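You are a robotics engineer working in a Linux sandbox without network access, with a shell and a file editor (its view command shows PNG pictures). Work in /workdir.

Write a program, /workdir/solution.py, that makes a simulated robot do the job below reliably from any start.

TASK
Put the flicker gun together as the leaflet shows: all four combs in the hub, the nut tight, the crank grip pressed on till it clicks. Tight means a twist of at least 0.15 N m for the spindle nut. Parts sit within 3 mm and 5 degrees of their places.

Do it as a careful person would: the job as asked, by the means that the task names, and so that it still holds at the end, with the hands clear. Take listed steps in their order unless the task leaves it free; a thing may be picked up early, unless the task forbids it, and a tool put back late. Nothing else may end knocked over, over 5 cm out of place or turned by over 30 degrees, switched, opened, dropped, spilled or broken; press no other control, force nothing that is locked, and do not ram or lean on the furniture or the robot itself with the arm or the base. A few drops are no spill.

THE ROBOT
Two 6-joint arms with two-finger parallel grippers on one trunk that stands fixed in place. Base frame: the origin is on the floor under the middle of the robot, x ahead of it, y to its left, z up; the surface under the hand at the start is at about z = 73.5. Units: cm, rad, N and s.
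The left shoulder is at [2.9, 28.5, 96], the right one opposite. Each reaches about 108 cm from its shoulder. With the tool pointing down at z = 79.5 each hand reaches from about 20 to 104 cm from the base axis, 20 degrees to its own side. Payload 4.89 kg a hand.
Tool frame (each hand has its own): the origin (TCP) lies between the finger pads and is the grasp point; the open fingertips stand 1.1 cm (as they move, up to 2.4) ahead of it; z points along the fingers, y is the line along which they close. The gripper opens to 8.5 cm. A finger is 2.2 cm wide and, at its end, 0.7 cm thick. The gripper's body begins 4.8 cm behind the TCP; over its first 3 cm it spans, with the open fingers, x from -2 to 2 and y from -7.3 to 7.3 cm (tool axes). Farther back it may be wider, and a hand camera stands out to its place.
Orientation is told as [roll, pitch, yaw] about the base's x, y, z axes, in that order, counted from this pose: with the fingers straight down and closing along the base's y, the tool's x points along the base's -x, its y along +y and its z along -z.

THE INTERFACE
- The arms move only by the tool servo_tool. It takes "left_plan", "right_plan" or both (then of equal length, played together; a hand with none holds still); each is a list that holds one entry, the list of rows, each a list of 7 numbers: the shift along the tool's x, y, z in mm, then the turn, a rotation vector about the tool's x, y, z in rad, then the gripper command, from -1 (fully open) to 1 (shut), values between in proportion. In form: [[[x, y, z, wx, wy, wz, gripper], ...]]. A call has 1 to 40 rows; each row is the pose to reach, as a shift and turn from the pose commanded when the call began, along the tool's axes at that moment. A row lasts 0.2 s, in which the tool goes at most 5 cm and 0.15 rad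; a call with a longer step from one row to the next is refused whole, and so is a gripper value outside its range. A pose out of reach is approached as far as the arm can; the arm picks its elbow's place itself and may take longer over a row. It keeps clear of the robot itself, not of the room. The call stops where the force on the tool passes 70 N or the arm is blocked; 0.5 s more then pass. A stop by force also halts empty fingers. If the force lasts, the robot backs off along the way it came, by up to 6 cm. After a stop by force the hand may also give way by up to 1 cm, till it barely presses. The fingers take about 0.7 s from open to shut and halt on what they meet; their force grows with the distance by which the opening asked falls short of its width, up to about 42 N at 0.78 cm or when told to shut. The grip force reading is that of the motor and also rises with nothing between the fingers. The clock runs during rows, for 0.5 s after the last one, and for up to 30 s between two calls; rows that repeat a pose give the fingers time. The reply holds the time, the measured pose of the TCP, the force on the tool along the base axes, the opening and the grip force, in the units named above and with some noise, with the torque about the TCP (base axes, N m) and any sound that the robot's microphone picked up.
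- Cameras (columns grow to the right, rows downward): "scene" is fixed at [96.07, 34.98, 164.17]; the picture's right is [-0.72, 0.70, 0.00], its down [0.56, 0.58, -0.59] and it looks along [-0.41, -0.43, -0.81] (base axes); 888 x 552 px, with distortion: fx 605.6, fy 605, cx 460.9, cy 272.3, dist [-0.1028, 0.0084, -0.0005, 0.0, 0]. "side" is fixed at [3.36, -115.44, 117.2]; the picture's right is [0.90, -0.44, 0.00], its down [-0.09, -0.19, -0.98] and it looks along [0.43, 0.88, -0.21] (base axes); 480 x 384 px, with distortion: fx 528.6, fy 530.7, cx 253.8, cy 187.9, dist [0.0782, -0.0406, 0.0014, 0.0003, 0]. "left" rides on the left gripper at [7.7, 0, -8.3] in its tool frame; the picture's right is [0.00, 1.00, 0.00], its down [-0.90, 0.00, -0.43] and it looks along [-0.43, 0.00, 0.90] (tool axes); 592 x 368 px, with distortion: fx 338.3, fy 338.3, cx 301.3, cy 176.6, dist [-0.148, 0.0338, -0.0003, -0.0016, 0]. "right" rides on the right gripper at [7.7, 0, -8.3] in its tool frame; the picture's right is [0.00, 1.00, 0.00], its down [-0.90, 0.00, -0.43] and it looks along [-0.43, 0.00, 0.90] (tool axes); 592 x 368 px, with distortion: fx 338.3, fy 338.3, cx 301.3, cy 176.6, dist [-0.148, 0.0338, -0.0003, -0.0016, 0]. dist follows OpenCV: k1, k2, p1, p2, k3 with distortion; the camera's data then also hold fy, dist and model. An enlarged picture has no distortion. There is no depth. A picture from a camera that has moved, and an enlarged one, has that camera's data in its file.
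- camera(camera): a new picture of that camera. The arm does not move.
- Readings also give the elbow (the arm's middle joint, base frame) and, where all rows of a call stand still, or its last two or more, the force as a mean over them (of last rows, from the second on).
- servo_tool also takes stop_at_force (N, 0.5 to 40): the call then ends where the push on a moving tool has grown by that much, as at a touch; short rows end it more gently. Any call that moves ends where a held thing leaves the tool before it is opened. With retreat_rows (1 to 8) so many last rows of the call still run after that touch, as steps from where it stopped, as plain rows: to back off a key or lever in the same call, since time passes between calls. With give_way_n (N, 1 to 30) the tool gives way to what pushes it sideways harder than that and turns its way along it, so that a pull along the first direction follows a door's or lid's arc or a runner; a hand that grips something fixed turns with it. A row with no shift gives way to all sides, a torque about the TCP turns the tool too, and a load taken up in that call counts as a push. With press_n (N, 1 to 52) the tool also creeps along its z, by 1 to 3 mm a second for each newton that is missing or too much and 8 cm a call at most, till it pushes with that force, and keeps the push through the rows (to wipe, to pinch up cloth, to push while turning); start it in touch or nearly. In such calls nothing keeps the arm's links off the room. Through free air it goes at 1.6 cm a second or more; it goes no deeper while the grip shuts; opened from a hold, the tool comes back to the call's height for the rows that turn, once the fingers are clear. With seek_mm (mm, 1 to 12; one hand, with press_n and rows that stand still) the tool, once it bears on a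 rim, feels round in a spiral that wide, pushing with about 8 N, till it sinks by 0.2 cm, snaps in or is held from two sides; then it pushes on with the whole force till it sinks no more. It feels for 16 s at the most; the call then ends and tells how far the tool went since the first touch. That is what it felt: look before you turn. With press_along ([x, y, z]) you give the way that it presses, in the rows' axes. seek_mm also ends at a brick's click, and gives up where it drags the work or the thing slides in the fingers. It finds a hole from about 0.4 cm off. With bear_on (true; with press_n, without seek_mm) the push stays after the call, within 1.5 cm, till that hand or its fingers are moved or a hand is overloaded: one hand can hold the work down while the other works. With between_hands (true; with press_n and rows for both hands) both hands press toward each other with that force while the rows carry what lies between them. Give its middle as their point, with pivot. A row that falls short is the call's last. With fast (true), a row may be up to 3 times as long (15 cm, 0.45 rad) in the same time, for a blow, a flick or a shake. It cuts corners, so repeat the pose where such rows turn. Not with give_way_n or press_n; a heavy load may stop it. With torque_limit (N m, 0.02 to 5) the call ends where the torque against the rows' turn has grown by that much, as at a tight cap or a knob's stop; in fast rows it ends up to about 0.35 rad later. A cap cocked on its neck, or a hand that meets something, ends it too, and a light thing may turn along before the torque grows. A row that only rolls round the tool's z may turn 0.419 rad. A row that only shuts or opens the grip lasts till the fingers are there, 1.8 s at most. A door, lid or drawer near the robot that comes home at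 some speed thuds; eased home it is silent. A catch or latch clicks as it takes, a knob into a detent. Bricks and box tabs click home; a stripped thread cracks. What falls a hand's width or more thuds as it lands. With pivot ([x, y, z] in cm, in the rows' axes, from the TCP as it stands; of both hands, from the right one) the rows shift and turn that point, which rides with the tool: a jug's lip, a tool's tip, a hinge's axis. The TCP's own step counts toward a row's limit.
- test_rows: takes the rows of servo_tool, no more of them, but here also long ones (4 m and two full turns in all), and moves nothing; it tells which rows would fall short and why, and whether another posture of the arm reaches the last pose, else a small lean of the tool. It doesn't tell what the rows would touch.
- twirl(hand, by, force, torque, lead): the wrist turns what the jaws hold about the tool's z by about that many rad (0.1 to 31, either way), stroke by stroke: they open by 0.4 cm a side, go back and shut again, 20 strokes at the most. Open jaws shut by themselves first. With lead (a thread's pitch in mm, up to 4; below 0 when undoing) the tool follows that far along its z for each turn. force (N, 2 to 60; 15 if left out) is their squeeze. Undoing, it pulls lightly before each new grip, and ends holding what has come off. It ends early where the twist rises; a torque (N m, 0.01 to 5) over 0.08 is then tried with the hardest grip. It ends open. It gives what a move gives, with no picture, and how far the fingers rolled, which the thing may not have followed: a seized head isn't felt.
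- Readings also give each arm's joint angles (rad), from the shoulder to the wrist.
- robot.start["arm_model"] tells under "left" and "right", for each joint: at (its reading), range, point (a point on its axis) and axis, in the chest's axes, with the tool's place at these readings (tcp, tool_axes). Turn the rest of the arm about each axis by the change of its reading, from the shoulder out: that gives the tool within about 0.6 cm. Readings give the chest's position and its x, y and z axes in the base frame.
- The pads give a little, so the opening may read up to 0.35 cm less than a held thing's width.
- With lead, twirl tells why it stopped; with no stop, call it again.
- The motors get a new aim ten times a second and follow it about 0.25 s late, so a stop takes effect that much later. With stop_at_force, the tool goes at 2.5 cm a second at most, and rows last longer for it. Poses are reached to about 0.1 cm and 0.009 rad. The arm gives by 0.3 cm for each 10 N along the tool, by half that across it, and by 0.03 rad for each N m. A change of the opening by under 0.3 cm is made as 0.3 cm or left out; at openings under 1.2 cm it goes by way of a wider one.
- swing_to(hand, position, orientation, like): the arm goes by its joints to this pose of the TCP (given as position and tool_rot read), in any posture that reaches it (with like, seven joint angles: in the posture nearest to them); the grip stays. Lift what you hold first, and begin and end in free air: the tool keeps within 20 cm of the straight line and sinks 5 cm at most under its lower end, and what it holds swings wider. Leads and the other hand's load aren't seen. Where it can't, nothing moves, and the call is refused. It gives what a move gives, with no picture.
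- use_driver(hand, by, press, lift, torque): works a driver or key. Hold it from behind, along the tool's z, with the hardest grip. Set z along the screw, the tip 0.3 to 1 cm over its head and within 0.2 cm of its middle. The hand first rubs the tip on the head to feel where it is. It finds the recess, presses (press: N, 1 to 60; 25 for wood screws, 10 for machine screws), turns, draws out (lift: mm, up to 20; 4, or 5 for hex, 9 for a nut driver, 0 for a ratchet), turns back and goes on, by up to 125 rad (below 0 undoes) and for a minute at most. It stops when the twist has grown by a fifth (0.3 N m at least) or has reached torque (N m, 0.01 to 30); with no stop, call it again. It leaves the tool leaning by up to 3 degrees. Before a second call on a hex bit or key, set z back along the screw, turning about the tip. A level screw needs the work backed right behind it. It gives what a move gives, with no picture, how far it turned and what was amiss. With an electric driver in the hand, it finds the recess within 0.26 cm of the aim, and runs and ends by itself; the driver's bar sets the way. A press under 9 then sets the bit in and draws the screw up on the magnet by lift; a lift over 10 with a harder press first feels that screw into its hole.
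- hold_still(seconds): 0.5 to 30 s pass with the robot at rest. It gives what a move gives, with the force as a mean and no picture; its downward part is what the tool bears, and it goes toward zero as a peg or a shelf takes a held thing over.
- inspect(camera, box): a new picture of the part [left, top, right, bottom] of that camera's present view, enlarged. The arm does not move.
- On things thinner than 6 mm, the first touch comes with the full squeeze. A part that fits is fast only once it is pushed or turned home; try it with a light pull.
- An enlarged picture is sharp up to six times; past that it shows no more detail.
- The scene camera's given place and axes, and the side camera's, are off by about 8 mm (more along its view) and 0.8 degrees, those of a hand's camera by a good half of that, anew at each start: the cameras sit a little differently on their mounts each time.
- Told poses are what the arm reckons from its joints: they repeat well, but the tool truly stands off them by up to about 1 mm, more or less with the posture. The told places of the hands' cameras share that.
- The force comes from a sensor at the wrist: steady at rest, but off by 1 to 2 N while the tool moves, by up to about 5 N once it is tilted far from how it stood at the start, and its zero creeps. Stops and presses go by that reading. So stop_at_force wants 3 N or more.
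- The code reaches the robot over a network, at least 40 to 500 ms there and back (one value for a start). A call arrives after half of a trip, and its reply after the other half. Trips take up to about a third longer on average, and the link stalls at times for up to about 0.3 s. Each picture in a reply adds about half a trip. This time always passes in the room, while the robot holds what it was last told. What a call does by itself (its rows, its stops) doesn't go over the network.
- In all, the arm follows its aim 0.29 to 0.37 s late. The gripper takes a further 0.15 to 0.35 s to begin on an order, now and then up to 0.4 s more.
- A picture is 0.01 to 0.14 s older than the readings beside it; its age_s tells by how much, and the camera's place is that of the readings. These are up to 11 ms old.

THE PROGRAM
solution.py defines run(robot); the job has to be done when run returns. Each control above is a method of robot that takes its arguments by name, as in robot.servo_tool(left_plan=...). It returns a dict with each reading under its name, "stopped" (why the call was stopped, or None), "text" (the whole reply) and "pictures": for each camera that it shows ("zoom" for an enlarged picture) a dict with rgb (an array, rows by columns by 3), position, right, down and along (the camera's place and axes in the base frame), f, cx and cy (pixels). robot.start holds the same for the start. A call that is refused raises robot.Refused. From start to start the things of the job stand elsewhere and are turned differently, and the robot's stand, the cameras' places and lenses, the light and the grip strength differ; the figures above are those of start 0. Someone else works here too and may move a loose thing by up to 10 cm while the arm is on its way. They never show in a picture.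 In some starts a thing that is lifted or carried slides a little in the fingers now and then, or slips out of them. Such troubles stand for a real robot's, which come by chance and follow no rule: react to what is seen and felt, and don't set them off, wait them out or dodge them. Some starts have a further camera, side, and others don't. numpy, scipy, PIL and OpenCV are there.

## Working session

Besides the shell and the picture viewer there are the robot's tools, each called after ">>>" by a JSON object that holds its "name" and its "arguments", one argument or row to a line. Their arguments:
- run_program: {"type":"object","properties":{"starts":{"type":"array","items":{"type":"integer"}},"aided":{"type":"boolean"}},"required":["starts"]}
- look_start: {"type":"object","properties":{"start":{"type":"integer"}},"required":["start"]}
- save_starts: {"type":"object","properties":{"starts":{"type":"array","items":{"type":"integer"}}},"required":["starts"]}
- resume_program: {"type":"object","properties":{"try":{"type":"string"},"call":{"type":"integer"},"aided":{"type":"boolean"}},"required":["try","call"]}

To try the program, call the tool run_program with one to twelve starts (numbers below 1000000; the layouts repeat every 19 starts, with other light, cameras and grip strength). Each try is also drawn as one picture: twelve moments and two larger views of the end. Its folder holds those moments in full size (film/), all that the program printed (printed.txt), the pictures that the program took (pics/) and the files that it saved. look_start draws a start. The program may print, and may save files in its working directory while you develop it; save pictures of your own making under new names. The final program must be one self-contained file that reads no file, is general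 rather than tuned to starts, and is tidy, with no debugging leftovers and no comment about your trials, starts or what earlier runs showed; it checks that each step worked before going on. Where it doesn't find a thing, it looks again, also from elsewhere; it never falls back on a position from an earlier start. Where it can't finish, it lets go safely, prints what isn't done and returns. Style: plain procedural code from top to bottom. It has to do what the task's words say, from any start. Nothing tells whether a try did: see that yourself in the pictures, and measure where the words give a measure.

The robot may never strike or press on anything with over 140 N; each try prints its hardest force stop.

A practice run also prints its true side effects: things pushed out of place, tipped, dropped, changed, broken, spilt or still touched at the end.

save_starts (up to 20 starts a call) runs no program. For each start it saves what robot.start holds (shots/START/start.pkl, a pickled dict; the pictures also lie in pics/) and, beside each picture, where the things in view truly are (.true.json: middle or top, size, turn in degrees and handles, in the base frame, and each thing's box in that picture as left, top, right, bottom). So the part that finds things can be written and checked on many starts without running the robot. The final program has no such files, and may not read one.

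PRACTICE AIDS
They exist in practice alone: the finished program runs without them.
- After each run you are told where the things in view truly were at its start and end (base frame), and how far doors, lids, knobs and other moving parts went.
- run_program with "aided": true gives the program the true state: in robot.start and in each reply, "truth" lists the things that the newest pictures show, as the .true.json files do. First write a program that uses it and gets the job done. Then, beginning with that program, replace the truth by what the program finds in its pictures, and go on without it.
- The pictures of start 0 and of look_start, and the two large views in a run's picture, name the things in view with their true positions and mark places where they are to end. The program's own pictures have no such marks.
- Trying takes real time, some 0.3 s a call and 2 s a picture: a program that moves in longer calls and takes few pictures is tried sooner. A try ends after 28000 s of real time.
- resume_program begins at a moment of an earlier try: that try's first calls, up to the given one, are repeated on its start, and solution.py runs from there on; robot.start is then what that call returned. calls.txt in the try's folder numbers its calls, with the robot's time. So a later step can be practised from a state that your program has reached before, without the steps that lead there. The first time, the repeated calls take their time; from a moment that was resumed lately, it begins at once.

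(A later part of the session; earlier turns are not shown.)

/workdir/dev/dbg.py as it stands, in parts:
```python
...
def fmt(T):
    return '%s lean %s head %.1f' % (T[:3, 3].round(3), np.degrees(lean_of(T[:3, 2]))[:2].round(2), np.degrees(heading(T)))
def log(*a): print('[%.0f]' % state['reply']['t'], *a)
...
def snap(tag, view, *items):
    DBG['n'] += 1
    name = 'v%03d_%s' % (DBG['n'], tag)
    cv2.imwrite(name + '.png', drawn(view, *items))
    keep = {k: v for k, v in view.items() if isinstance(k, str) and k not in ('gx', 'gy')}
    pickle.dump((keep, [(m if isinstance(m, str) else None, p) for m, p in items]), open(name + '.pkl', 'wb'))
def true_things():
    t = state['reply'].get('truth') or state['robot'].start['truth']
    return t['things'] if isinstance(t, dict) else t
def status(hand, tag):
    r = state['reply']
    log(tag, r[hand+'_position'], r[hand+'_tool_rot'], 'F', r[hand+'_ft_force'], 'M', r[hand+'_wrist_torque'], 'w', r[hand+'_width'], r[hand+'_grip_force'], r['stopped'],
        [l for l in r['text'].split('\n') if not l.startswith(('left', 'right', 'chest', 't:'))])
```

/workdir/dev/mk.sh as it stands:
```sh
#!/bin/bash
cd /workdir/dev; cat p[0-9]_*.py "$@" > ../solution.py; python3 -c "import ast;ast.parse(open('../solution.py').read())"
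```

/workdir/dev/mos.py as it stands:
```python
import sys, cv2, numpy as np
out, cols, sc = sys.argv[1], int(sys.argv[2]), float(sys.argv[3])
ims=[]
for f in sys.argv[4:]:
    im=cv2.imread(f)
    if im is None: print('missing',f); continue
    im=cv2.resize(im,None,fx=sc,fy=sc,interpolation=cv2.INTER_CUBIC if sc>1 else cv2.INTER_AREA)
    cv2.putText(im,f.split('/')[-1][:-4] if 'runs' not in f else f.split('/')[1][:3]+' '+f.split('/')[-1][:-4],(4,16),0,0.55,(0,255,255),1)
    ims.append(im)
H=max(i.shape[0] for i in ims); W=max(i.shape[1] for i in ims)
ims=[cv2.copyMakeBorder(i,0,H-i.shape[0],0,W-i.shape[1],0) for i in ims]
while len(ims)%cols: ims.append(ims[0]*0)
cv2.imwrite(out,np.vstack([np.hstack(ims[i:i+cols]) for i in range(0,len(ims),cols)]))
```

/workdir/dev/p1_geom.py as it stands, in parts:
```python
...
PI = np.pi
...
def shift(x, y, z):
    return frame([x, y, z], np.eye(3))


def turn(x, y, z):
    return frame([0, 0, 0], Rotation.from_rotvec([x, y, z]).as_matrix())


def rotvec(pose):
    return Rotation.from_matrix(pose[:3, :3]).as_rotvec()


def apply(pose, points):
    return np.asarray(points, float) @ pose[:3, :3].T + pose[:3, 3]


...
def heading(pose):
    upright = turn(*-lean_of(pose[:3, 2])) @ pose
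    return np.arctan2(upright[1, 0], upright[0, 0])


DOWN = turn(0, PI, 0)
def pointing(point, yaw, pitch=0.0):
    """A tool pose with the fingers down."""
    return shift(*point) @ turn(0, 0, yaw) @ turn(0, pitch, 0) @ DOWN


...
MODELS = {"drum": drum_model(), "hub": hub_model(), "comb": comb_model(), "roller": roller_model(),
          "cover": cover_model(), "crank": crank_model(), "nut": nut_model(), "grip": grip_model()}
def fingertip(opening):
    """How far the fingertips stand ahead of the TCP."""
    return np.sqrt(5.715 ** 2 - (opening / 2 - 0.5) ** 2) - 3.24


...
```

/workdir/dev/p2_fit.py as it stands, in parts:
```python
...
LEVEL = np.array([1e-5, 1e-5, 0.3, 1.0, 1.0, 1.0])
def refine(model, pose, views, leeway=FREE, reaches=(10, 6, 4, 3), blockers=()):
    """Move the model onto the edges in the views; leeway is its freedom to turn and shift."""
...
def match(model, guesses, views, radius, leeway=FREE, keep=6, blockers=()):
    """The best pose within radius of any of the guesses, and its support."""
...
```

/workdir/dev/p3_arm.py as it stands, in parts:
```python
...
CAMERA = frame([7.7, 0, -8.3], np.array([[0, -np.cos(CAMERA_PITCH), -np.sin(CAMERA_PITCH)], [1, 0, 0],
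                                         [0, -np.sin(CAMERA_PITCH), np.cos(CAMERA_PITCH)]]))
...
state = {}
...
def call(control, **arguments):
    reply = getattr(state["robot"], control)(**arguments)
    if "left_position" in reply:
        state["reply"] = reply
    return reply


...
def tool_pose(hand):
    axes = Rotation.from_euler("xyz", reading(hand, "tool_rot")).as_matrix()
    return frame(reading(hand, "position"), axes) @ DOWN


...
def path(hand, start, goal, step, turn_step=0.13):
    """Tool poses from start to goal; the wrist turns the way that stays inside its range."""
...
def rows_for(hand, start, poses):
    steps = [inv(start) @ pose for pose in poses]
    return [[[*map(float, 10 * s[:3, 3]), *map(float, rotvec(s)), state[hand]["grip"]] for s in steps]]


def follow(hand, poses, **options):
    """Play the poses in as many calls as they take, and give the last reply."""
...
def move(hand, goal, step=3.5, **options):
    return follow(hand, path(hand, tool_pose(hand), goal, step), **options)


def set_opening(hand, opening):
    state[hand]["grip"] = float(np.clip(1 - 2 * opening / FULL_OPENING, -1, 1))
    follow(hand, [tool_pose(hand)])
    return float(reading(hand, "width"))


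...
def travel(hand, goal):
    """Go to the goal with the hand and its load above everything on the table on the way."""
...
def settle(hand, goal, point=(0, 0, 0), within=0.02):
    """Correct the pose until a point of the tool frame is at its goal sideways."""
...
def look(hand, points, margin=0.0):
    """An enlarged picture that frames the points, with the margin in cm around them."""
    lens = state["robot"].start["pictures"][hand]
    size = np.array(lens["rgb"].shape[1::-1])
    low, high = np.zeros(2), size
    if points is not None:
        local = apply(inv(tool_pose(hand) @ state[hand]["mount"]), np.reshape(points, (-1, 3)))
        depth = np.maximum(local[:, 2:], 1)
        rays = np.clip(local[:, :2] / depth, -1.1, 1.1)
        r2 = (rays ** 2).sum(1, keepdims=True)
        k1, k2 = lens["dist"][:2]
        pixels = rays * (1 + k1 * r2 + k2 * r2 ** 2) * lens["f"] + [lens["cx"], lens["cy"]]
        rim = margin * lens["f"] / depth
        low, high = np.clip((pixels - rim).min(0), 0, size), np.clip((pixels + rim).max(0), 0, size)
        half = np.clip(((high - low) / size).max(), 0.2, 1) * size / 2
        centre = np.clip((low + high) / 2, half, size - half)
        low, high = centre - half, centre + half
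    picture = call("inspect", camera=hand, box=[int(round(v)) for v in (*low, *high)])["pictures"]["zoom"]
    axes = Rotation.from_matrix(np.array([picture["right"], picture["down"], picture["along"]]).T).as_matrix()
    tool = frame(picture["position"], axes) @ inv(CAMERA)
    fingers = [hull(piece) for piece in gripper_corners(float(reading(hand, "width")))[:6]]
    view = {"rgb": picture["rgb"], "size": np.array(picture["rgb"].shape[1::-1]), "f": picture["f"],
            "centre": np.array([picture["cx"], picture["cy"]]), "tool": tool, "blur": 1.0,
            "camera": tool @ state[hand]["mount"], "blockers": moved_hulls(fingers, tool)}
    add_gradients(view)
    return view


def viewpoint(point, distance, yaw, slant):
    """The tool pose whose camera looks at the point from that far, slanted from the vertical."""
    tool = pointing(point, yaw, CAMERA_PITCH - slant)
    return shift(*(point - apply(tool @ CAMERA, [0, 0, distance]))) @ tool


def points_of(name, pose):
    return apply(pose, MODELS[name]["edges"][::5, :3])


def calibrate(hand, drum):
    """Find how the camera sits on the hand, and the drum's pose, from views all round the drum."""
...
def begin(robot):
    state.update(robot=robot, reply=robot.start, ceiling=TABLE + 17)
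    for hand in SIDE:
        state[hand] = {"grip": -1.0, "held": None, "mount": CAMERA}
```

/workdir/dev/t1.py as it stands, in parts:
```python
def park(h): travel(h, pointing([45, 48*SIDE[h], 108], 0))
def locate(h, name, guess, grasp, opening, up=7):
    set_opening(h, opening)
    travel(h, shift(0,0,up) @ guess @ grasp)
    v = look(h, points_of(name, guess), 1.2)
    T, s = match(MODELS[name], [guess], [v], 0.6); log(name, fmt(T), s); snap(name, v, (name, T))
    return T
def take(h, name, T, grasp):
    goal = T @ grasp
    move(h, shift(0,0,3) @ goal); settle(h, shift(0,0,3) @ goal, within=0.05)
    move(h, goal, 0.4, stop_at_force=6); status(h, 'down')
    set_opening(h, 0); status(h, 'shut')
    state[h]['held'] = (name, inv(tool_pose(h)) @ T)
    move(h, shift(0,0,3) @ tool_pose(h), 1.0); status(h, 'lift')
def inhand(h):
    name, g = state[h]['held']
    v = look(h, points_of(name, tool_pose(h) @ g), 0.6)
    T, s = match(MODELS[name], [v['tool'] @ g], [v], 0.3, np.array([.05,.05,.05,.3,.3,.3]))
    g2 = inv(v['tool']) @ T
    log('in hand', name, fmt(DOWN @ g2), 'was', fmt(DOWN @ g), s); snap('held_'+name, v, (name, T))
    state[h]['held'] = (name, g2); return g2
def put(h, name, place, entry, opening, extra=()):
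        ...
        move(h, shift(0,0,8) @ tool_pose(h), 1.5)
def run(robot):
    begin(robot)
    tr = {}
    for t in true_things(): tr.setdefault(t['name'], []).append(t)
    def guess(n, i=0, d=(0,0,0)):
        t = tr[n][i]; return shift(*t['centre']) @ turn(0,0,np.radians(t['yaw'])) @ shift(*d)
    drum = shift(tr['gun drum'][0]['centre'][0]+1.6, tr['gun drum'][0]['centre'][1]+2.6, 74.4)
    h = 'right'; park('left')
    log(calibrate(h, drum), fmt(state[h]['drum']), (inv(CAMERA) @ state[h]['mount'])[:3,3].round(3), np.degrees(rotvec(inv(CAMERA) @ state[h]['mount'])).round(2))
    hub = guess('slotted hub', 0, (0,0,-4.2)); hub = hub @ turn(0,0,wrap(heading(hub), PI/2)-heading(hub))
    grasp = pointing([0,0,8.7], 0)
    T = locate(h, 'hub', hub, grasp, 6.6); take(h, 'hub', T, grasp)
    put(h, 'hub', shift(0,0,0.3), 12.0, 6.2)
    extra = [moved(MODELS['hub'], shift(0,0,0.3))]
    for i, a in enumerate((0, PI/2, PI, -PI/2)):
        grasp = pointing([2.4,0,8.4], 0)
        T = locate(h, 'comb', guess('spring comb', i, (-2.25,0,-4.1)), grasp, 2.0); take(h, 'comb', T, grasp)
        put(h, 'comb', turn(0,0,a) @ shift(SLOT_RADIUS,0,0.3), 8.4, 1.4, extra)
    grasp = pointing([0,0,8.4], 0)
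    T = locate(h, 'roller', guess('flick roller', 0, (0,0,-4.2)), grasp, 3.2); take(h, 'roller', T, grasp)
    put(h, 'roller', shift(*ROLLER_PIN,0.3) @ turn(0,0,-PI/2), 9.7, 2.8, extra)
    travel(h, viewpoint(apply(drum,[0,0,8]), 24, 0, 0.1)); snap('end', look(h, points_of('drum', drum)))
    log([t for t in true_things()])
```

```bash
cd /workdir/runs/006_start1; grep -v "centre'" printed.txt | sed 's/(right hand): the force on the tool changed.*//' | cut -c1-190 | grep -v "down\|lift\|open" | head -50; python3 ../../dev/mos.py ../../tmp/m.png 3 0.9 v001*.png v002*.png v003*.png v004*.png v005*.png v006*.png v012*.png v017*.png v019*.png
```

```text
[18] 0.8425228677023986 [65.467 -4.088 74.357] lean [-0.  0.] head -0.1 [ 0.154 -0.316 -0.585] [0.46 0.29 0.3 ]
[23] hub [ 48.575 -16.702  74.335] lean [-0.06  0.04] head -37.3 0.8961085706311116
[30] shut [48.63, -16.68, 83.05] [0.002, 0.005, -0.651] F [-0.1, -0.8, 0.3] M [0.11, 0.03, 0.01] w 4.97 36.7 None []
[35] in hand hub [ 1.000e-03 -2.400e-02 -8.761e+00] lean [-0.1  -0.24] head 0.2 was [ 0.013 -0.069 -8.715] lean [-0.19 -0.3 ] head 0.0 0.7738367606128707
[35] drum [65.509 -4.073 74.323] lean [-0.  0.] head -0.2 0.8874281395373895
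[41] aligned [ 0.05 -0.05 12.28] [65.57, -4.13, 95.66] [0.004, 0.001, -0.005] F [0.1, -0.4, -0.5] M [0.06, 0.01, 0.0] w 4.97 36.7 None []
[44] entry [-1.00e-02  3.00e-02  1.15e+01] [65.51, -4.05, 94.88] [0.004, 0.001, -0.005] F [-0.6, 0.3, -0.4] M [-0.04, -0.09, 0.01] w 4.97 36.3 None []
[52] slide [-0.03 -0.08  0.52] [65.53, -4.11, 83.9] [-0.002, 0.006, -0.005] F [-0.5, -0.1, -0.5] M [0.03, -0.1, 0.01] w 4.97 36.8 None []
[56] seat [-0.03 -0.05 -0.03] [65.54, -4.1, 83.35] [0.0, 0.007, -0.005] F [0.4, 0.0, 1.1] M [0.04, 0.09, 0.04] w 4.97 36.8 stopped in row 15 
[65] comb [ 66.987 -24.385  74.481] lean [3.06 0.11] head -90.4 0.7624117085239097
[70] shut [66.99, -27.22, 82.74] [-0.003, 0.053, -1.576] F [-0.7, 0.0, 0.8] M [-0.02, -0.08, -0.01] w 0.19 30.2 None []
[76] in hand comb [-2.279 -0.009 -8.585] lean [-0.18 -1.12] head -1.4 was [-2.393e+00  8.000e-03 -8.398e+00] lean [0.05 0.02] head -0.1 0.6389418445420616
[76] drum [65.487 -4.115 74.314] lean [-0.  0.] head -0.2 0.7915116920044108
[82] aligned [-0.05  0.    8.6 ] [69.37, -4.05, 91.76] [-0.002, 0.016, 0.017] F [0.0, 0.8, 0.1] M [-0.1, -0.03, 0.0] w 0.19 30.3 None []
[85] entry [-0.02  0.02  7.96] [69.46, -4.09, 91.1] [0.005, 0.023, 0.017] F [0.5, 0.4, -0.3] M [-0.05, 0.05, 0.01] w 0.19 30.9 None []
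[91] slide [-0.    0.02  0.48] [69.48, -4.05, 83.62] [0.003, 0.023, 0.026] F [0.2, -0.4, 0.2] M [0.06, 0.0, 0.0] w 0.19 30.5 None []
[94] seat [ 0.06 -0.01 -0.04] [69.48, -4.12, 83.12] [0.005, 0.016, 0.021] F [0.6, -0.3, 0.6] M [0.03, 0.04, 0.02] w 0.19 29.8 stopped in row 15 
[104] comb [ 66.966 -36.457  74.436] lean [2.73 0.04] head -90.1 0.7627167520010155
[109] shut [66.98, -39.28, 82.69] [-0.002, 0.045, -1.579] F [0.5, 0.0, 0.7] M [0.0, 0.07, 0.0] w 0.19 30.6 None []
[118] in hand comb [-2.448  0.039 -8.374] lean [ 0.4  -1.14] head -0.6 was [-2.448 -0.02  -8.372] lean [0.05 0.15] head 0.3 0.625310821280981
[118] drum [65.43  -4.121 74.343] lean [-0.  0.] head -0.3 0.7463782854529646
[124] aligned [0.07 0.01 8.65] [65.36, 0.08, 91.62] [-0.011, 0.019, 1.576] F [0.4, 0.0, -0.4] M [0.02, 0.04, 0.0] w 0.19 30.4 None []
[127] entry [-0.03 -0.04  7.91] [65.41, -0.02, 90.88] [-0.011, 0.019, 1.576] F [0.7, 0.4, -0.3] M [-0.06, 0.07, 0.0] w 0.19 30.8 None []
[133] slide [-0.03  0.01  0.44] [65.36, -0.02, 83.41] [-0.011, 0.019, 1.576] F [0.3, -1.0, 0.9] M [0.09, 0.03, 0.01] w 0.19 30.9 None []
[136] seat [-0.03  0.05  0.08] [65.4, -0.01, 83.04] [-0.002, 0.021, 1.576] F [-0.2, 0.1, 0.9] M [-0.04, -0.05, 0.01] w 0.19 30.9 stopped in row 14 
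[148] comb [ 74.466 -24.463  74.604] lean [1.38 0.14] head -90.4 0.7702688136444255
[153] shut [74.45, -27.07, 82.95] [-0.004, 0.023, -1.585] F [1.2, -0.1, 0.5] M [0.01, 0.14, 0.02] w 0.19 31.0 None []
[164] in hand comb [-2.442  0.024 -8.479] lean [0.31 0.5 ] head 0.9 was [-2.415  0.013 -8.404] lean [0.07 0.06] head 0.4 0.5050716170026998
[164] drum [65.422 -4.17  74.352] lean [-0.  0.] head -0.2 0.8162849124339442
[168] aligned [0.01 0.01 8.64] [61.48, -4.13, 91.78] [-0.002, -0.004, 3.126] F [-0.3, 0.0, -0.5] M [0.01, -0.06, 0.01] w 0.19 30.4 None []
[171] entry [0.04 0.01 7.98] [61.5, -4.15, 91.13] [-0.006, -0.009, 3.119] F [-0.2, 0.5, 0.2] M [-0.06, -0.07, 0.01] w 0.19 30.9 None []
[176] slide [-0.06 -0.04  0.49] [61.6, -4.1, 83.64] [-0.006, -0.009, 3.119] F [0.2, 0.1, 0.4] M [-0.03, -0.04, 0.02] w 0.19 30.7 None []
[179] seat [-0.02  0.01  0.19] [61.56, -4.15, 83.34] [-0.006, -0.009, 3.119] F [0.5, 0.3, 1.6] M [-0.05, -0.02, 0.02] w 0.19 30.6 stopped in row 10 
[193] comb [ 74.474 -36.376  74.484] lean [2.24 0.01] head -90.3 0.7878118030918155
[198] shut [74.46, -39.12, 82.78] [0.002, 0.042, -1.58] F [0.2, 0.1, 0.5] M [-0.01, 0.04, 0.02] w 0.19 30.6 None []
[204] in hand comb [-2.309 -0.011 -8.348] lean [-0.02 -1.17] head -0.8 was [-2.393 -0.028 -8.404] lean [-0.15 -0.16] head 0.2 0.6181257875009087
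[204] drum [65.413 -4.169 74.319] lean [-0.  0.] head -0.1 0.83822823232159
[210] aligned [ 0.03 -0.    8.74] [65.41, -8.16, 91.67] [0.005, 0.016, -1.557] F [0.1, -0.3, -0.5] M [0.05, 0.01, -0.01] w 0.19 30.6 None []
[213] entry [-0.01 -0.06  7.88] [65.41, -8.16, 90.8] [-0.002, 0.021, -1.557] F [-0.3, -0.1, 0.3] M [0.01, -0.11, -0.01] w 0.19 30.4 None []
[219] slide [-0.12 -0.    0.54] [65.47, -8.05, 83.46] [-0.002, 0.021, -1.557] F [0.6, 4.6, 2.9] M [-0.11, 0.03, -0.03] w 0.19 30.5 None []
[222] seat [-0.08 -0.05  0.21] [65.42, -8.09, 83.13] [-0.002, 0.021, -1.558] F [0.9, 1.1, 1.2] M [-0.03, 0.05, -0.02] w 0.19 30.0 stopped in row 12 
[230] roller [ 55.978 -36.061  74.467] lean [-0.33 -0.08] head -93.8 0.956964573095097
[236] shut [55.96, -36.04, 82.84] [0.005, -0.005, -1.639] F [0.4, 0.6, 1.4] M [-0.07, 0.03, 0.0] w 1.8 36.7 None []
[242] in hand roller [-0.049 -0.072 -8.546] lean [-0.54  0.59] head 0.1 was [-0.022 -0.023 -8.373] lean [-0.18 -0.04] head 0.1 0.6762223978493307
[242] drum [65.407 -4.169 74.355] lean [-0.  0.] head -0.1 0.7437654101664358
[248] aligned [0.02 0.04 9.92] [59.33, -0.77, 93.12] [0.012, -0.007, -1.578] F [0.6, 0.6, 0.4] M [-0.1, 0.09, -0.01] w 1.8 37.1 None []
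[251] entry [ 0.06 -0.02  9.21] [59.32, -0.75, 92.41] [0.007, -0.014, -1.578] F [0.3, 0.0, 0.2] M [0.02, 0.02, 0.01] w 1.8 36.7 None []
[258] slide [-0.   0.   0.5] [59.32, -0.71, 83.7] [0.009, -0.011, -1.571] F [1.0, -0.4, 0.8] M [0.05, 0.14, 0.01] w 1.8 36.7 None []
[261] seat [-0.03 -0.02 -0.05] [59.3, -0.68, 83.15] [0.009, -0.011, -1.571] F [1.0, -0.5, 1.5] M [0.08, 0.13, 0.01] w 1.8 36.8 stopped in row 15 
```

View /workdir/tmp/m.png

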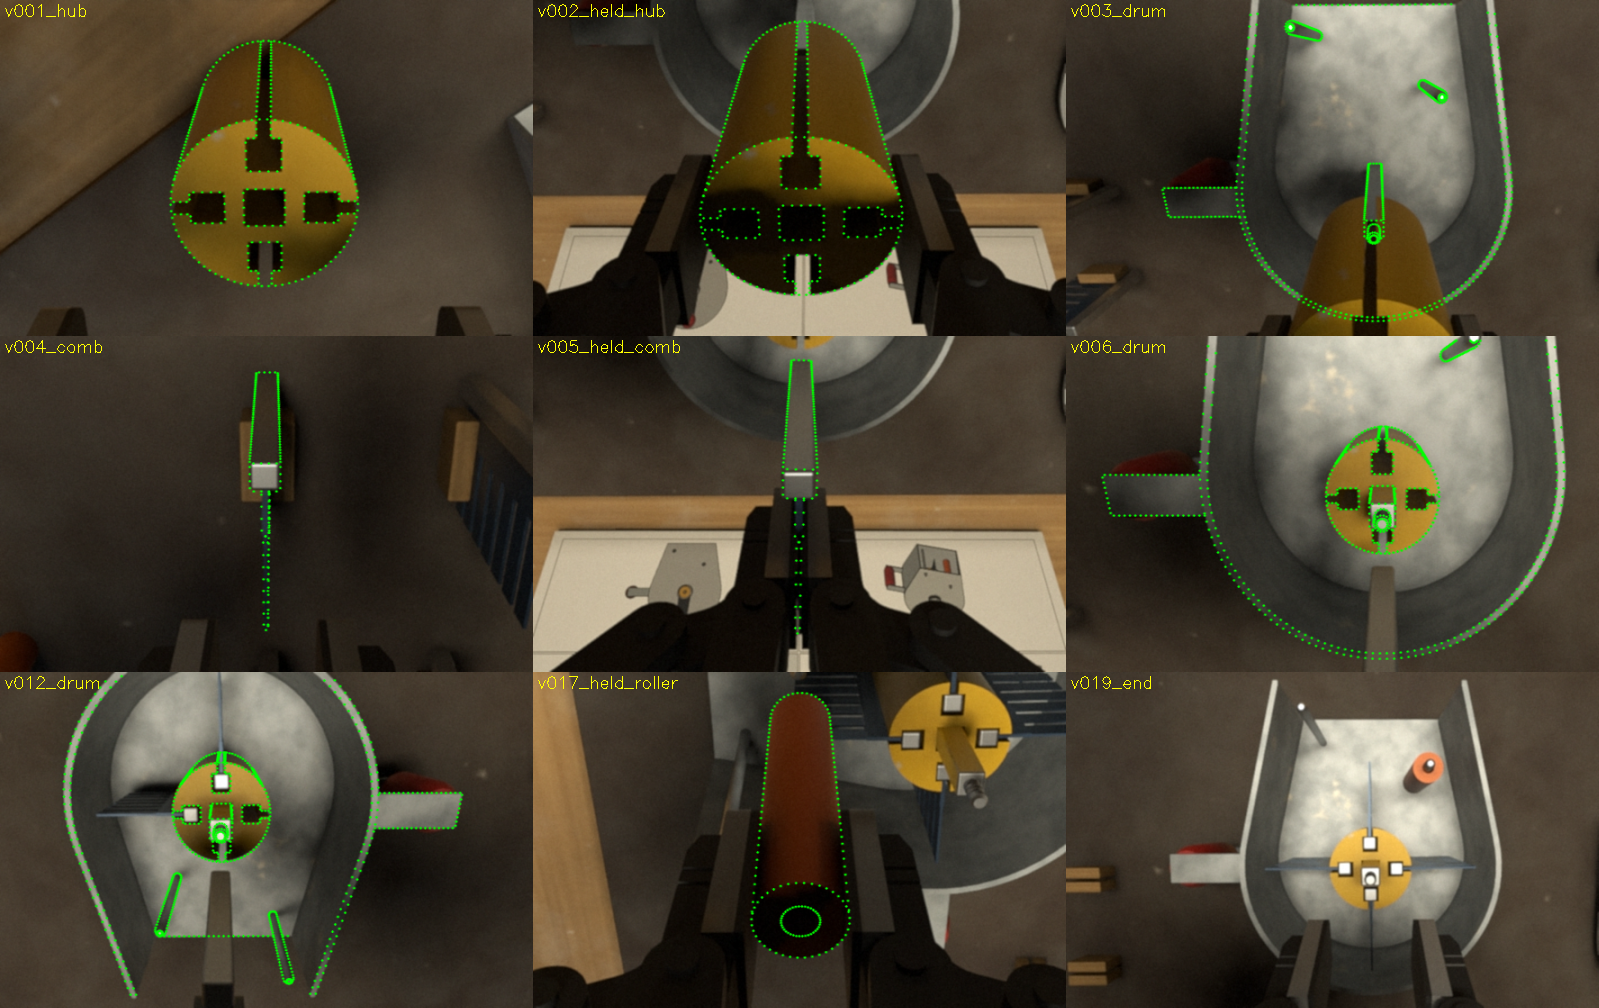

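```bash
cd /workdir; python3 - <<'E'
import re
s=open('dev/p3_arm.py').read()
s=s.replace('''lens = state["robot"].start["pictures"][hand]''','''lens = state[hand]["lens"]''')
s=s.replace('''state[hand] = {"grip": -1.0, "held": None, "mount": CAMERA}''','''lens = robot.camera(camera=hand)["pictures"][hand]
        state[hand] = {"grip": -1.0, "held": None, "mount": CAMERA, "lens": lens}''')
open('dev/p3_arm.py','w').write(s)
s=open('dev/t1.py').read()
s=s[:s.index('def run(')]
open('dev/t1lib.py','w').write(s)
s=open('dev/dbg.py').read()
s=s.replace("r[hand+'_grip_force'], r['stopped'],","r[hand+'_grip_force'],")
open('dev/dbg.py','w').write(s)
E
cat > dev/t2.py <<'E'
def brief(): log([(t['name'][-6:], t['centre'], t['yaw'], t['tilt']) for t in true_things() if 'comb' not in t['name']])
def run(robot):
    begin(robot)
    def T0(p, yaw, d): return shift(*p) @ turn(0,0,np.radians(yaw)) @ shift(*d)
    drum = shift(65.4,-4.1,74.4)
    set_opening('right', 8.52); park('right'); h='left'
    log(calibrate(h, drum), fmt(state[h]['drum']), (inv(CAMERA) @ state[h]['mount'])[:3,3].round(3), np.degrees(rotvec(inv(CAMERA) @ state[h]['mount'])).round(2))
    grasp = pointing([0,0,2.95], PI/2)
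    T = locate(h, 'cover', T0([70.4,22.1,76.0], -78+90, (1.55,0,-0.85)), grasp, 5.2, 12); take(h, 'cover', T, grasp)
    put(h, 'cover', shift(0,0,8.9), 3.4, 4.6); brief()
    grasp = pointing([0,0,2.75], 0)
    T = locate(h, 'crank', T0([50.0,22.1,76.3], 111, (-2.95,0,-1.1)), grasp, 4.4); take(h, 'crank', T, grasp)
    put(h, 'crank', shift(0,0,10.6), 1.7, 4.0); brief()
    nut = T0([48.4,33,75.2], 0, (0,0,-0.8))
    set_opening(h, 8.52)
    travel(h, viewpoint(nut[:3,3]+[0,0,.8], 26, -PI/2-0.4, 1.25)); snap('nutside', look(h, points_of('nut', nut), 0.8), ('nut', nut))
    grasp = pointing([0,0,2.85], 0)
    T = locate(h, 'nut', nut, grasp, 4.2); T = T @ turn(0,0,-heading(T)); take(h, 'nut', T, grasp)
    g = state[h]['held'][1]; drum = state[h]['drum']
    travel(h, drum @ shift(0,0,15) @ inv(g)); g = inhand(h)
    goal = drum @ shift(0,0,13.5) @ inv(g)
    settle(h, shift(0,0,0.3) @ goal, g[:3,3])
    move(h, shift(0,0,-1.2) @ goal, 0.06, stop_at_force=4); status(h, 'touch %s' % (inv(drum) @ tool_pose(h) @ g)[:3,3].round(2))
    for k in range(4):
        r = call('twirl', hand=h, by=12, force=20, lead=1.0, torque=0.25); status(h, 'twirl %s' % (inv(drum) @ tool_pose(h) @ g)[:3,3].round(2)); 
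        snap('tw', look(h, apply(drum,[0,0,13]), 3)); brief()
    state[h]['held'] = None
    travel(h, viewpoint(apply(drum,[0,0,11]), 24, 0.5, 1.0)); snap('end', look(h, points_of('drum', drum))); brief()
E
dev/mk.sh dbg.py t1lib.py t2.py; tail -2 runs/006_start1/calls.txt
```

```text
140 268.3 s servo_tool
141 268.4 s inspect
```

>>> {"name": "resume_program", "arguments": {
  "try": "006_start1",
  "call": 141,
  "aided": true
}}

```text
start 1: the program ran to its end; ended at 585 s after 93 calls; force stops 0; side effects: none; picture: runs/007_start1/film.png
truly, at the start (base frame, cm): slotted hub middle [48.6, -16.6, 78.6], turned 53.0 degrees; spring comb middle [67.0, -26.8, 78.5], turned -90.0 degrees; spring comb middle [67.0, -38.8, 78.5], turned -90.0 degrees; spring comb middle [74.5, -26.8, 78.5], turned -90.0 degrees; spring comb middle [74.5, -38.8, 78.5], turned -90.0 degrees; flick roller middle [56.0, -36.0, 78.6], turned -90.0 degrees; side cover middle [70.4, 22.1, 76.0], turned -78.0 degrees; crank middle [50.0, 22.1, 76.3], turned 111.0 degrees; spindle nut middle [48.4, 33.0, 75.2], turned 57.0 degrees; crank grip middle [51.5, -42.3, 75.8], turned 45.0 degrees; gun drum middle [63.9, -6.6, 81.1], turned -90.0 degrees; flicker gun work board middle [65.0, -4.0, 74.9], turned -90.0 degrees
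truly, at the end (base frame, cm): slotted hub middle [65.5, -4.1, 78.9], turned 90.0 degrees; spring comb middle [69.2, -4.1, 78.9], turned 0.0 degrees; spring comb middle [65.5, -0.3, 78.9], turned 90.0 degrees; spring comb middle [61.7, -4.1, 78.9], turned -180.0 degrees; spring comb middle [65.4, -7.9, 78.9], turned -90.0 degrees; flick roller middle [59.4, -0.6, 78.9], turned -86.0 degrees; side cover middle [63.8, -4.2, 84.1], turned -91.0 degrees; crank middle [68.4, -4.1, 86.1], turned -1.0 degrees; spindle nut middle [65.4, -4.1, 87.6], turned -86.0 degrees; crank grip middle [51.5, -42.3, 75.8], turned 45.0 degrees; gun drum middle [63.8, -6.7, 81.1], turned -91.0 degrees; flicker gun work board middle [65.0, -4.0, 74.9], turned -90.0 degrees; leaflet middle [96.5, -4.4, 86.8], turned -90.0 degrees
] [('ed hub', [65.5, -4.2, 78.9], 91.0, 0), ('roller', [59.4, -0.7, 78.9], -86.0, 0), (' cover', [63.8, -4.2, 84.1], -90.0, 0), ('crank', [68.4, -4.2, 86.2], 0.0, 5), ('le nut', [65.4, -4.2, 88.0], 100.0, 0), ('k grip', [51.5, -42.3, 75.8], 45.0, 82), ('n drum', [63.8, -6.8, 81.1], -90.0, 0), (' board', [65.0, -4.0, 74.9], -90.0, 0), ('eaflet', [96.5, -4.4, 86.8], -90.0, 0)]
[499] twirl [ 3.000e-02 -1.000e-02  1.279e+01] [65.47, -4.17, 90.12] [-0.01, 0.01, -2.007] F [-0.1, -0.3, 0.0] M [0.02, -0.03, -0.02] w 3.79 0.1 ['fingers rolled: 12.008', 'strokes: 5']
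[499] [('ed hub', [65.5, -4.2, 78.9], 91.0, 0), ('roller', [59.4, -0.7, 78.9], -86.0, 0), (' cover', [63.8, -4.2, 84.1], -90.0, 0), ('crank', [68.4, -4.1, 86.1], 0.0, 4), ('le nut', [65.4, -4.1, 87.8], 133.0, 0), ('k grip', [51.5, -42.3, 75.8], 45.0, 82), ('n drum', [63.8, -6.7, 81.1], -90.0, 0), (' board', [65.0, -4.0, 74.9], -90.0, 0), ('eaflet', [96.5, -4.4, 86.8], -90.0, 0)]
[552] twirl [ 0.04  0.04 12.7 ] [65.46, -4.12, 90.03] [-0.004, 0.019, -1.445] F [0.3, -0.6, -1.0] M [0.07, 0.03, -0.01] w 3.79 0.0 ['fingers rolled: 12.008', 'strokes: 5']
[552] [('ed hub', [65.5, -4.1, 78.9], 91.0, 0), ('roller', [59.4, -0.6, 78.9], -86.0, 0), (' cover', [63.8, -4.2, 84.1], -90.0, 0), ('crank', [68.4, -4.1, 86.1], 0.0, 2), ('le nut', [65.4, -4.1, 87.7], 165.0, 0), ('k grip', [51.5, -42.3, 75.8], 45.0, 82), ('n drum', [63.8, -6.7, 81.1], -90.0, 0), (' board', [65.0, -4.0, 74.9], -90.0, 0), ('eaflet', [96.5, -4.4, 86.8], -90.0, 0)]
[580] twirl [ 0.03  0.08 12.67] [65.46, -4.09, 90.0] [-0.009, 0.019, -1.862] F [0.7, -0.5, -0.1] M [0.06, 0.08, -0.01] w 3.84 0.1 ['fingers rolled: 4.119', 'strokes: 4', 'stopped: the twist at the wrist rose to the torque asked for']
[580] [('ed hub', [65.5, -4.1, 78.9], 90.0, 0), ('roller', [59.4, -0.6, 78.9], -86.0, 0), (' cover', [63.8, -4.2, 84.1], -91.0, 0), ('crank', [68.4, -4.1, 86.1], -1.0, 0), ('le nut', [65.4, -4.1, 87.6], -86.0, 0), ('k grip', [51.5, -42.3, 75.8], 45.0, 82), ('n drum', [63.8, -6.7, 81.1], -91.0, 0), (' board', [65.0, -4.0, 74.9], -90.0, 0), ('eaflet', [96.5, -4.4, 86.8], -90.0, 0)]
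[585] [('ed hub', [65.5, -4.1, 78.9], 90.0, 0), ('roller', [59.4, -0.6, 78.9], -86.0, 0), (' cover', [63.8, -4.2, 84.1], -91.0, 0), ('crank', [68.4, -4.1, 86.1], -1.0, 0), ('le nut', [65.4, -4.1, 87.6], -86.0, 0), ('k grip', [51.5, -42.3, 75.8], 45.0, 82), ('n drum', [63.8, -6.7, 81.1], -91.0, 0), (' board', [65.0, -4.0, 74.9], -90.0, 0), ('eaflet', [96.5, -4.4, 86.8], -90.0, 0)]
```

```bash
cd /workdir/runs/007_start1; sed 's/(left hand): the force on the tool changed.*//' printed.txt | sed "s/.*('crank'/ crank/; s/('k grip.*//" | cut -c1-200 | grep -v "down\|lift\|open" | head -28; python3 ../../dev/mos.py ../../tmp/m.png 3 0.9 v*cover.png v*crank.png v*nut*.png v*end.png v009*.png
```

```text
[291] 0.7379580162033939 [65.399 -4.169 74.413] lean [-0.  0.] head 0.1 [ 0.188 -0.143  0.222] [-0.45 -0.04 -0.1 ]
[301] cover [71.967 22.417 75.214] lean [-0.03  0.27] head 12.6 0.9707485236744009
[311] shut [71.91, 22.4, 78.15] [0.009, 0.002, 1.786] F [0.3, -0.2, 0.1] M [0.13, 0.05, 0.03] w 3.41 36.7 []
[316] in hand cover [ 0.085 -0.029 -2.947] lean [-0.27 -0.1 ] head -89.7 was [ 0.01  -0.086 -2.935] lean [-0.25 -0.15] head -89.7 0.8743089250654082
[322] aligned [ 0.06 -0.03  3.66] [65.44, -4.27, 89.92] [0.004, 0.004, 1.569] F [0.3, -1.5, -2.2] M [0.2, 0.0, 0.0] w 3.41 36.6 []
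[325] entry [-0.02  0.02  2.93] [65.38, -4.24, 89.19] [0.009, -0.002, 1.569] F [-0.1, -0.9, -1.4] M [0.12, -0.05, 0.0] w 3.41 37.0 []
[327] slide [0.   0.04 0.52] [65.38, -4.21, 86.78] [0.003, 0.0, 1.562] F [0.4, -0.6, -1.6] M [0.08, 0.02, 0.0] w 3.41 36.9 []
[331] seat [-0.01 -0.01 -0.01] [65.37, -4.26, 86.25] [0.005, 0.0, 1.562] F [0.6, -0.9, -1.5] M [0.14, -0.04, 0.02] w 3.41 36.7 ["stopped in row 15 
 crank, [50.0, 22.1, 76.3], 111.0, 0), ('le nut', [48.4, 33.0, 75.2], 57.0, 0), 
[339] crank [51.056 19.297 75.237] lean [-0.06 -0.09] head 111.5 0.7590541690609831
[344] shut [51.04, 19.29, 77.99] [-0.002, 0.005, 1.949] F [-0.3, -1.3, -0.2] M [0.16, -0.02, 0.01] w 2.59 36.2 []
[350] in hand crank [ 0.137 -0.013 -2.841] lean [ 0.38 -0.44] head -1.1 was [ 0.014 -0.011 -2.753] lean [ 0.05 -0.2 ] head -0.1 0.5634022139188447
[350] drum [65.373 -4.276 74.69 ] lean [-0.  0.] head -0.2 0.4377135983959424
[356] aligned [-0.02 -0.02  1.93] [65.24, -4.28, 90.06] [-0.002, 0.009, 0.017] F [0.2, -0.7, -0.8] M [0.1, 0.05, 0.0] w 2.59 37.0 []
[360] entry [-0.05  0.03  1.27] [65.19, -4.22, 89.4] [-0.005, 0.002, 0.018] F [0.3, 0.0, -0.3] M [0.09, 0.02, 0.0] w 2.59 36.4 []
[361] slide [0.09 0.14 1.14] [65.34, -4.11, 89.27] [-0.005, 0.005, 0.011] F [2.0, 1.0, -2.1] M [0.19, -0.03, 0.01] w 2.59 37.0 ["stopped in row 3 
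[364] seat [0.07 0.12 0.65] [65.32, -4.13, 88.78] [-0.005, 0.003, 0.014] F [1.4, 1.4, -2.5] M [0.18, -0.09, 0.02] w 2.59 36.6 ["stopped in row 13 
 crank, [68.4, -4.2, 86.3], 0.0, 5), ('le nut', [48.4, 33.0, 75.2], 57.0, 0), 
[381] nut [48.356 32.909 74.475] lean [0.27 0.32] head 2.6 0.7790839846883095
[391] shut [48.35, 32.9, 77.38] [0.005, 0.011, 0.002] F [0.1, -1.1, 0.6] M [0.12, 0.01, -0.01] w 2.64 37.0 []
[397] in hand nut [ 0.059 -0.006 -2.921] lean [ 0.34 -0.  ] head -0.1 was [ 0.038 -0.005 -2.905] lean [-0.01 -0.31] head -0.1 0.6527130905684835
[405] touch [1.000e-02 5.000e-02 1.308e+01] [65.36, -4.09, 90.41] [-0.007, 0.004, 0.002] F [-0.3, 0.9, -1.1] M [0.09, 0.0, -0.02] w 2.59 36.8 ["stopped in row 13 
[447] twirl [1.000e-02 6.000e-02 1.292e+01] [65.5, -4.11, 90.25] [-0.016, -0.004, -2.573] F [0.2, -1.0, 0.1] M [0.13, 0.02, -0.01] w 3.91 0.0 ['fingers rolled: 12.008', 'strokes: 5']
 crank, [68.4, -4.2, 86.2], 0.0, 5), ('le nut', [65.4, -4.2, 88.0], 100.0, 0), 
[499] twirl [ 3.000e-02 -1.000e-02  1.279e+01] [65.47, -4.17, 90.12] [-0.01, 0.01, -2.007] F [-0.1, -0.3, 0.0] M [0.02, -0.03, -0.02] w 3.79 0.1 ['fingers rolled: 12.008', 'strokes: 5']
 crank, [68.4, -4.1, 86.1], 0.0, 4), ('le nut', [65.4, -4.1, 87.8], 133.0, 0), 
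[552] twirl [ 0.04  0.04 12.7 ] [65.46, -4.12, 90.03] [-0.004, 0.019, -1.445] F [0.3, -0.6, -1.0] M [0.07, 0.03, -0.01] w 3.79 0.0 ['fingers rolled: 12.008', 'strokes: 5']
 crank, [68.4, -4.1, 86.1], 0.0, 2), ('le nut', [65.4, -4.1, 87.7], 165.0, 0), 
```

View /workdir/tmp/m.png

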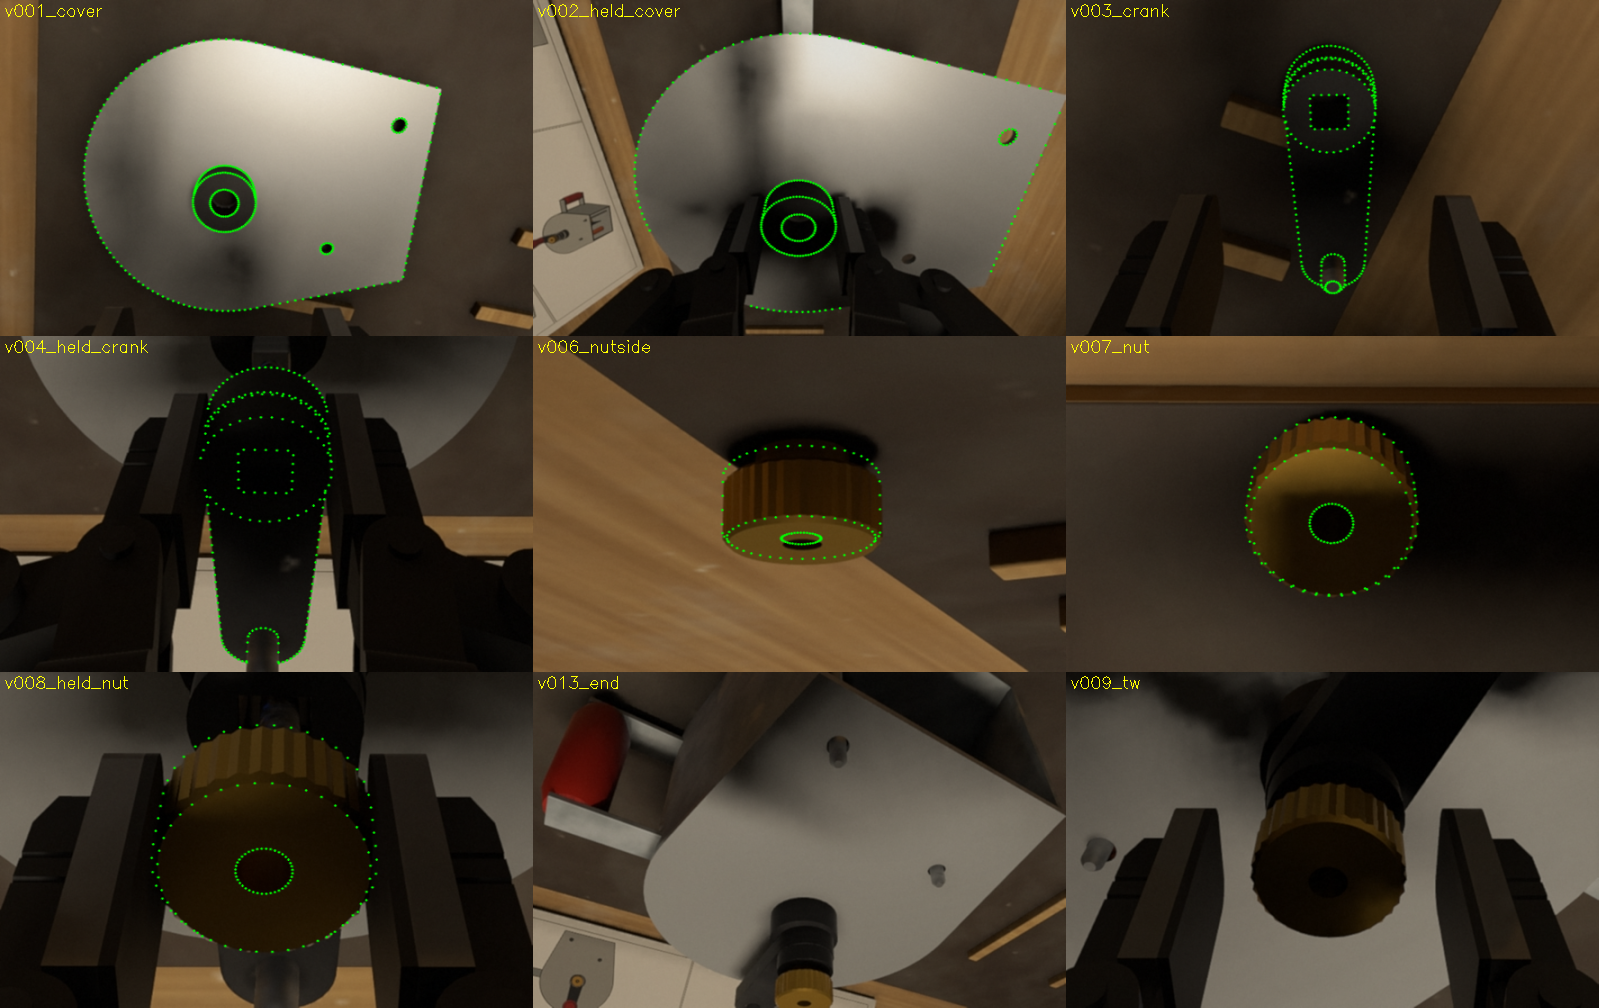

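```bash
cd /workdir; cat > dev/t3.py <<'E'
def brief(): log([(t['name'][-6:], t['centre'], t['yaw'], t['tilt']) for t in true_things() if t['name'] in ('crank','crank grip','gun drum')])
def run(robot):
    begin(robot)
    drum = shift(65.4,-4.1,74.4); h='right'
    set_opening('left', 8.52); park('left')
    state[h].update(drum=shift(65.41,-4.12,74.35), mount=CAMERA @ shift(0.154,-0.316,-0.585) @ turn(*np.radians([0.46,0.29,0.3])))
    c = np.array([51.5,-42.3,75.8])
    guesses = [shift(*c) @ turn(0,0,a) @ turn(0,np.radians(82),0) @ shift(0,0,-2.45) for a in np.arange(24)*PI/12]
    views=[]
    for yaw in (0, 1.4):
        travel(h, viewpoint(c, 20, yaw, 0.4)); views.append(look(h, c, 3.5))
    t=time.process_time(); T, s = match(MODELS['grip'], guesses, views, 1.0); log(fmt(T), s, time.process_time()-t)
    for v in views: snap('grip', v, ('grip', T))
    a = T[:3,2]; az = np.arctan2(a[1], a[0])
    travel(h, viewpoint(T[:3,3], 20, az, 0.9)); snap('hole', look(h, c, 3.0), ('grip', T))
    G = apply(T, [0,0,3.9])
    goal = pointing(G, az+PI, 0.52) @ shift(0,0,0.85-fingertip(3.1))
    print(robot.test_rows(right_plan=rows_for(h, tool_pose(h), path(h, tool_pose(h), goal, 20, 0.5))))
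    print(robot.test_rows(right_plan=rows_for(h, tool_pose(h), path(h, tool_pose(h), pointing([120,-40,90],0,0.5), 20, 0.5))))
    set_opening(h, 4.8)
    travel(h, goal @ shift(0,0,-5)); settle(h, goal @ shift(0,0,-4), within=0.05)
    move(h, goal, 0.3, stop_at_force=6); status(h, 'down'); set_opening(h, 0); status(h, 'shut')
    g = inv(tool_pose(h)) @ T; state[h]['held'] = ('grip', g)
    move(h, shift(0,0,3) @ tool_pose(h), 1.0); g = inhand(h)
    up = inv(g); up = turn(0,0,0.2-heading(up @ DOWN)) @ up
    goal = shift(54,-28,74.4) @ up
    travel(h, shift(0,0,2) @ goal); status(h, 'over'); g = inhand(h); brief()
    set_opening('left', 8.52); travel('left', viewpoint(np.array([50,-28,82.]), 42, -PI/2, 1.3)); snap('side', look('left', [48,-28,84], 14)); park('left')
    up = inv(g); up = turn(0,0,0.2-heading(up @ DOWN)) @ up
    goal = shift(54,-28,74.4) @ up
    move(h, shift(0,0,0.5) @ goal); move(h, shift(0,0,-0.5) @ goal, 0.06, stop_at_force=3); status(h, 'set %s' % fmt(tool_pose(h) @ g))
    set_opening(h, 4.6); state[h]['held'] = None
    move(h, tool_pose(h) @ shift(0,0,-5), 1.0)
    grasp = pointing([0,0,5.4], 0)
    T = locate(h, 'grip', shift(54,-28,74.4), grasp, 4.6); T = T @ turn(0,0,-heading(T)); brief(); take(h, 'grip', T, grasp)
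    g = state[h]['held'][1]; drum = state[h]['drum']; crank = drum @ shift(0,0,10.6)
    travel(h, crank @ shift(6.2+1.0,0,4.5) @ inv(g)); g = inhand(h)
    v = look(h, points_of('crank', crank), 1); crank = refine(MODELS['crank'], crank, [v], LEVEL*[1,1,.1,.2,.2,.01]); log('crank', fmt(crank)); snap('crank', v, ('crank', crank))
    goal = crank @ shift(6.2,0,1.0) @ inv(g)
    move(h, shift(0,0,2) @ goal); settle(h, shift(0,0,1.5) @ goal, g[:3,3])
    def where(tag): status(h, '%s %s' % (tag, (inv(crank @ shift(6.2,0,1)) @ tool_pose(h) @ g)[:3,3].round(2)))
    move(h, shift(0,0,-.5) @ goal, 0.06, stop_at_force=4); where('touch')
    for f in (10, 20, 30, 40, 50):
        r = follow(h, [tool_pose(h)]*6, press_n=f); where('press %d' % f); brief()
        if 'click' in r['text']: print(r); break
    move(h, shift(0,0,0.3) @ tool_pose(h), 0.04, stop_at_force=4); where('pull')
    set_opening(h, 4.6); state[h]['held'] = None; move(h, shift(0,0,6) @ tool_pose(h))
    travel(h, viewpoint(apply(drum,[3,0,13]), 24, 1.5, 1.1)); snap('end', look(h, apply(drum,[3,0,13]), 6)); brief()
E
dev/mk.sh dbg.py t1lib.py t3.py; tail -1 runs/007_start1/calls.txt
```

```text
234 585.4 s inspect
```

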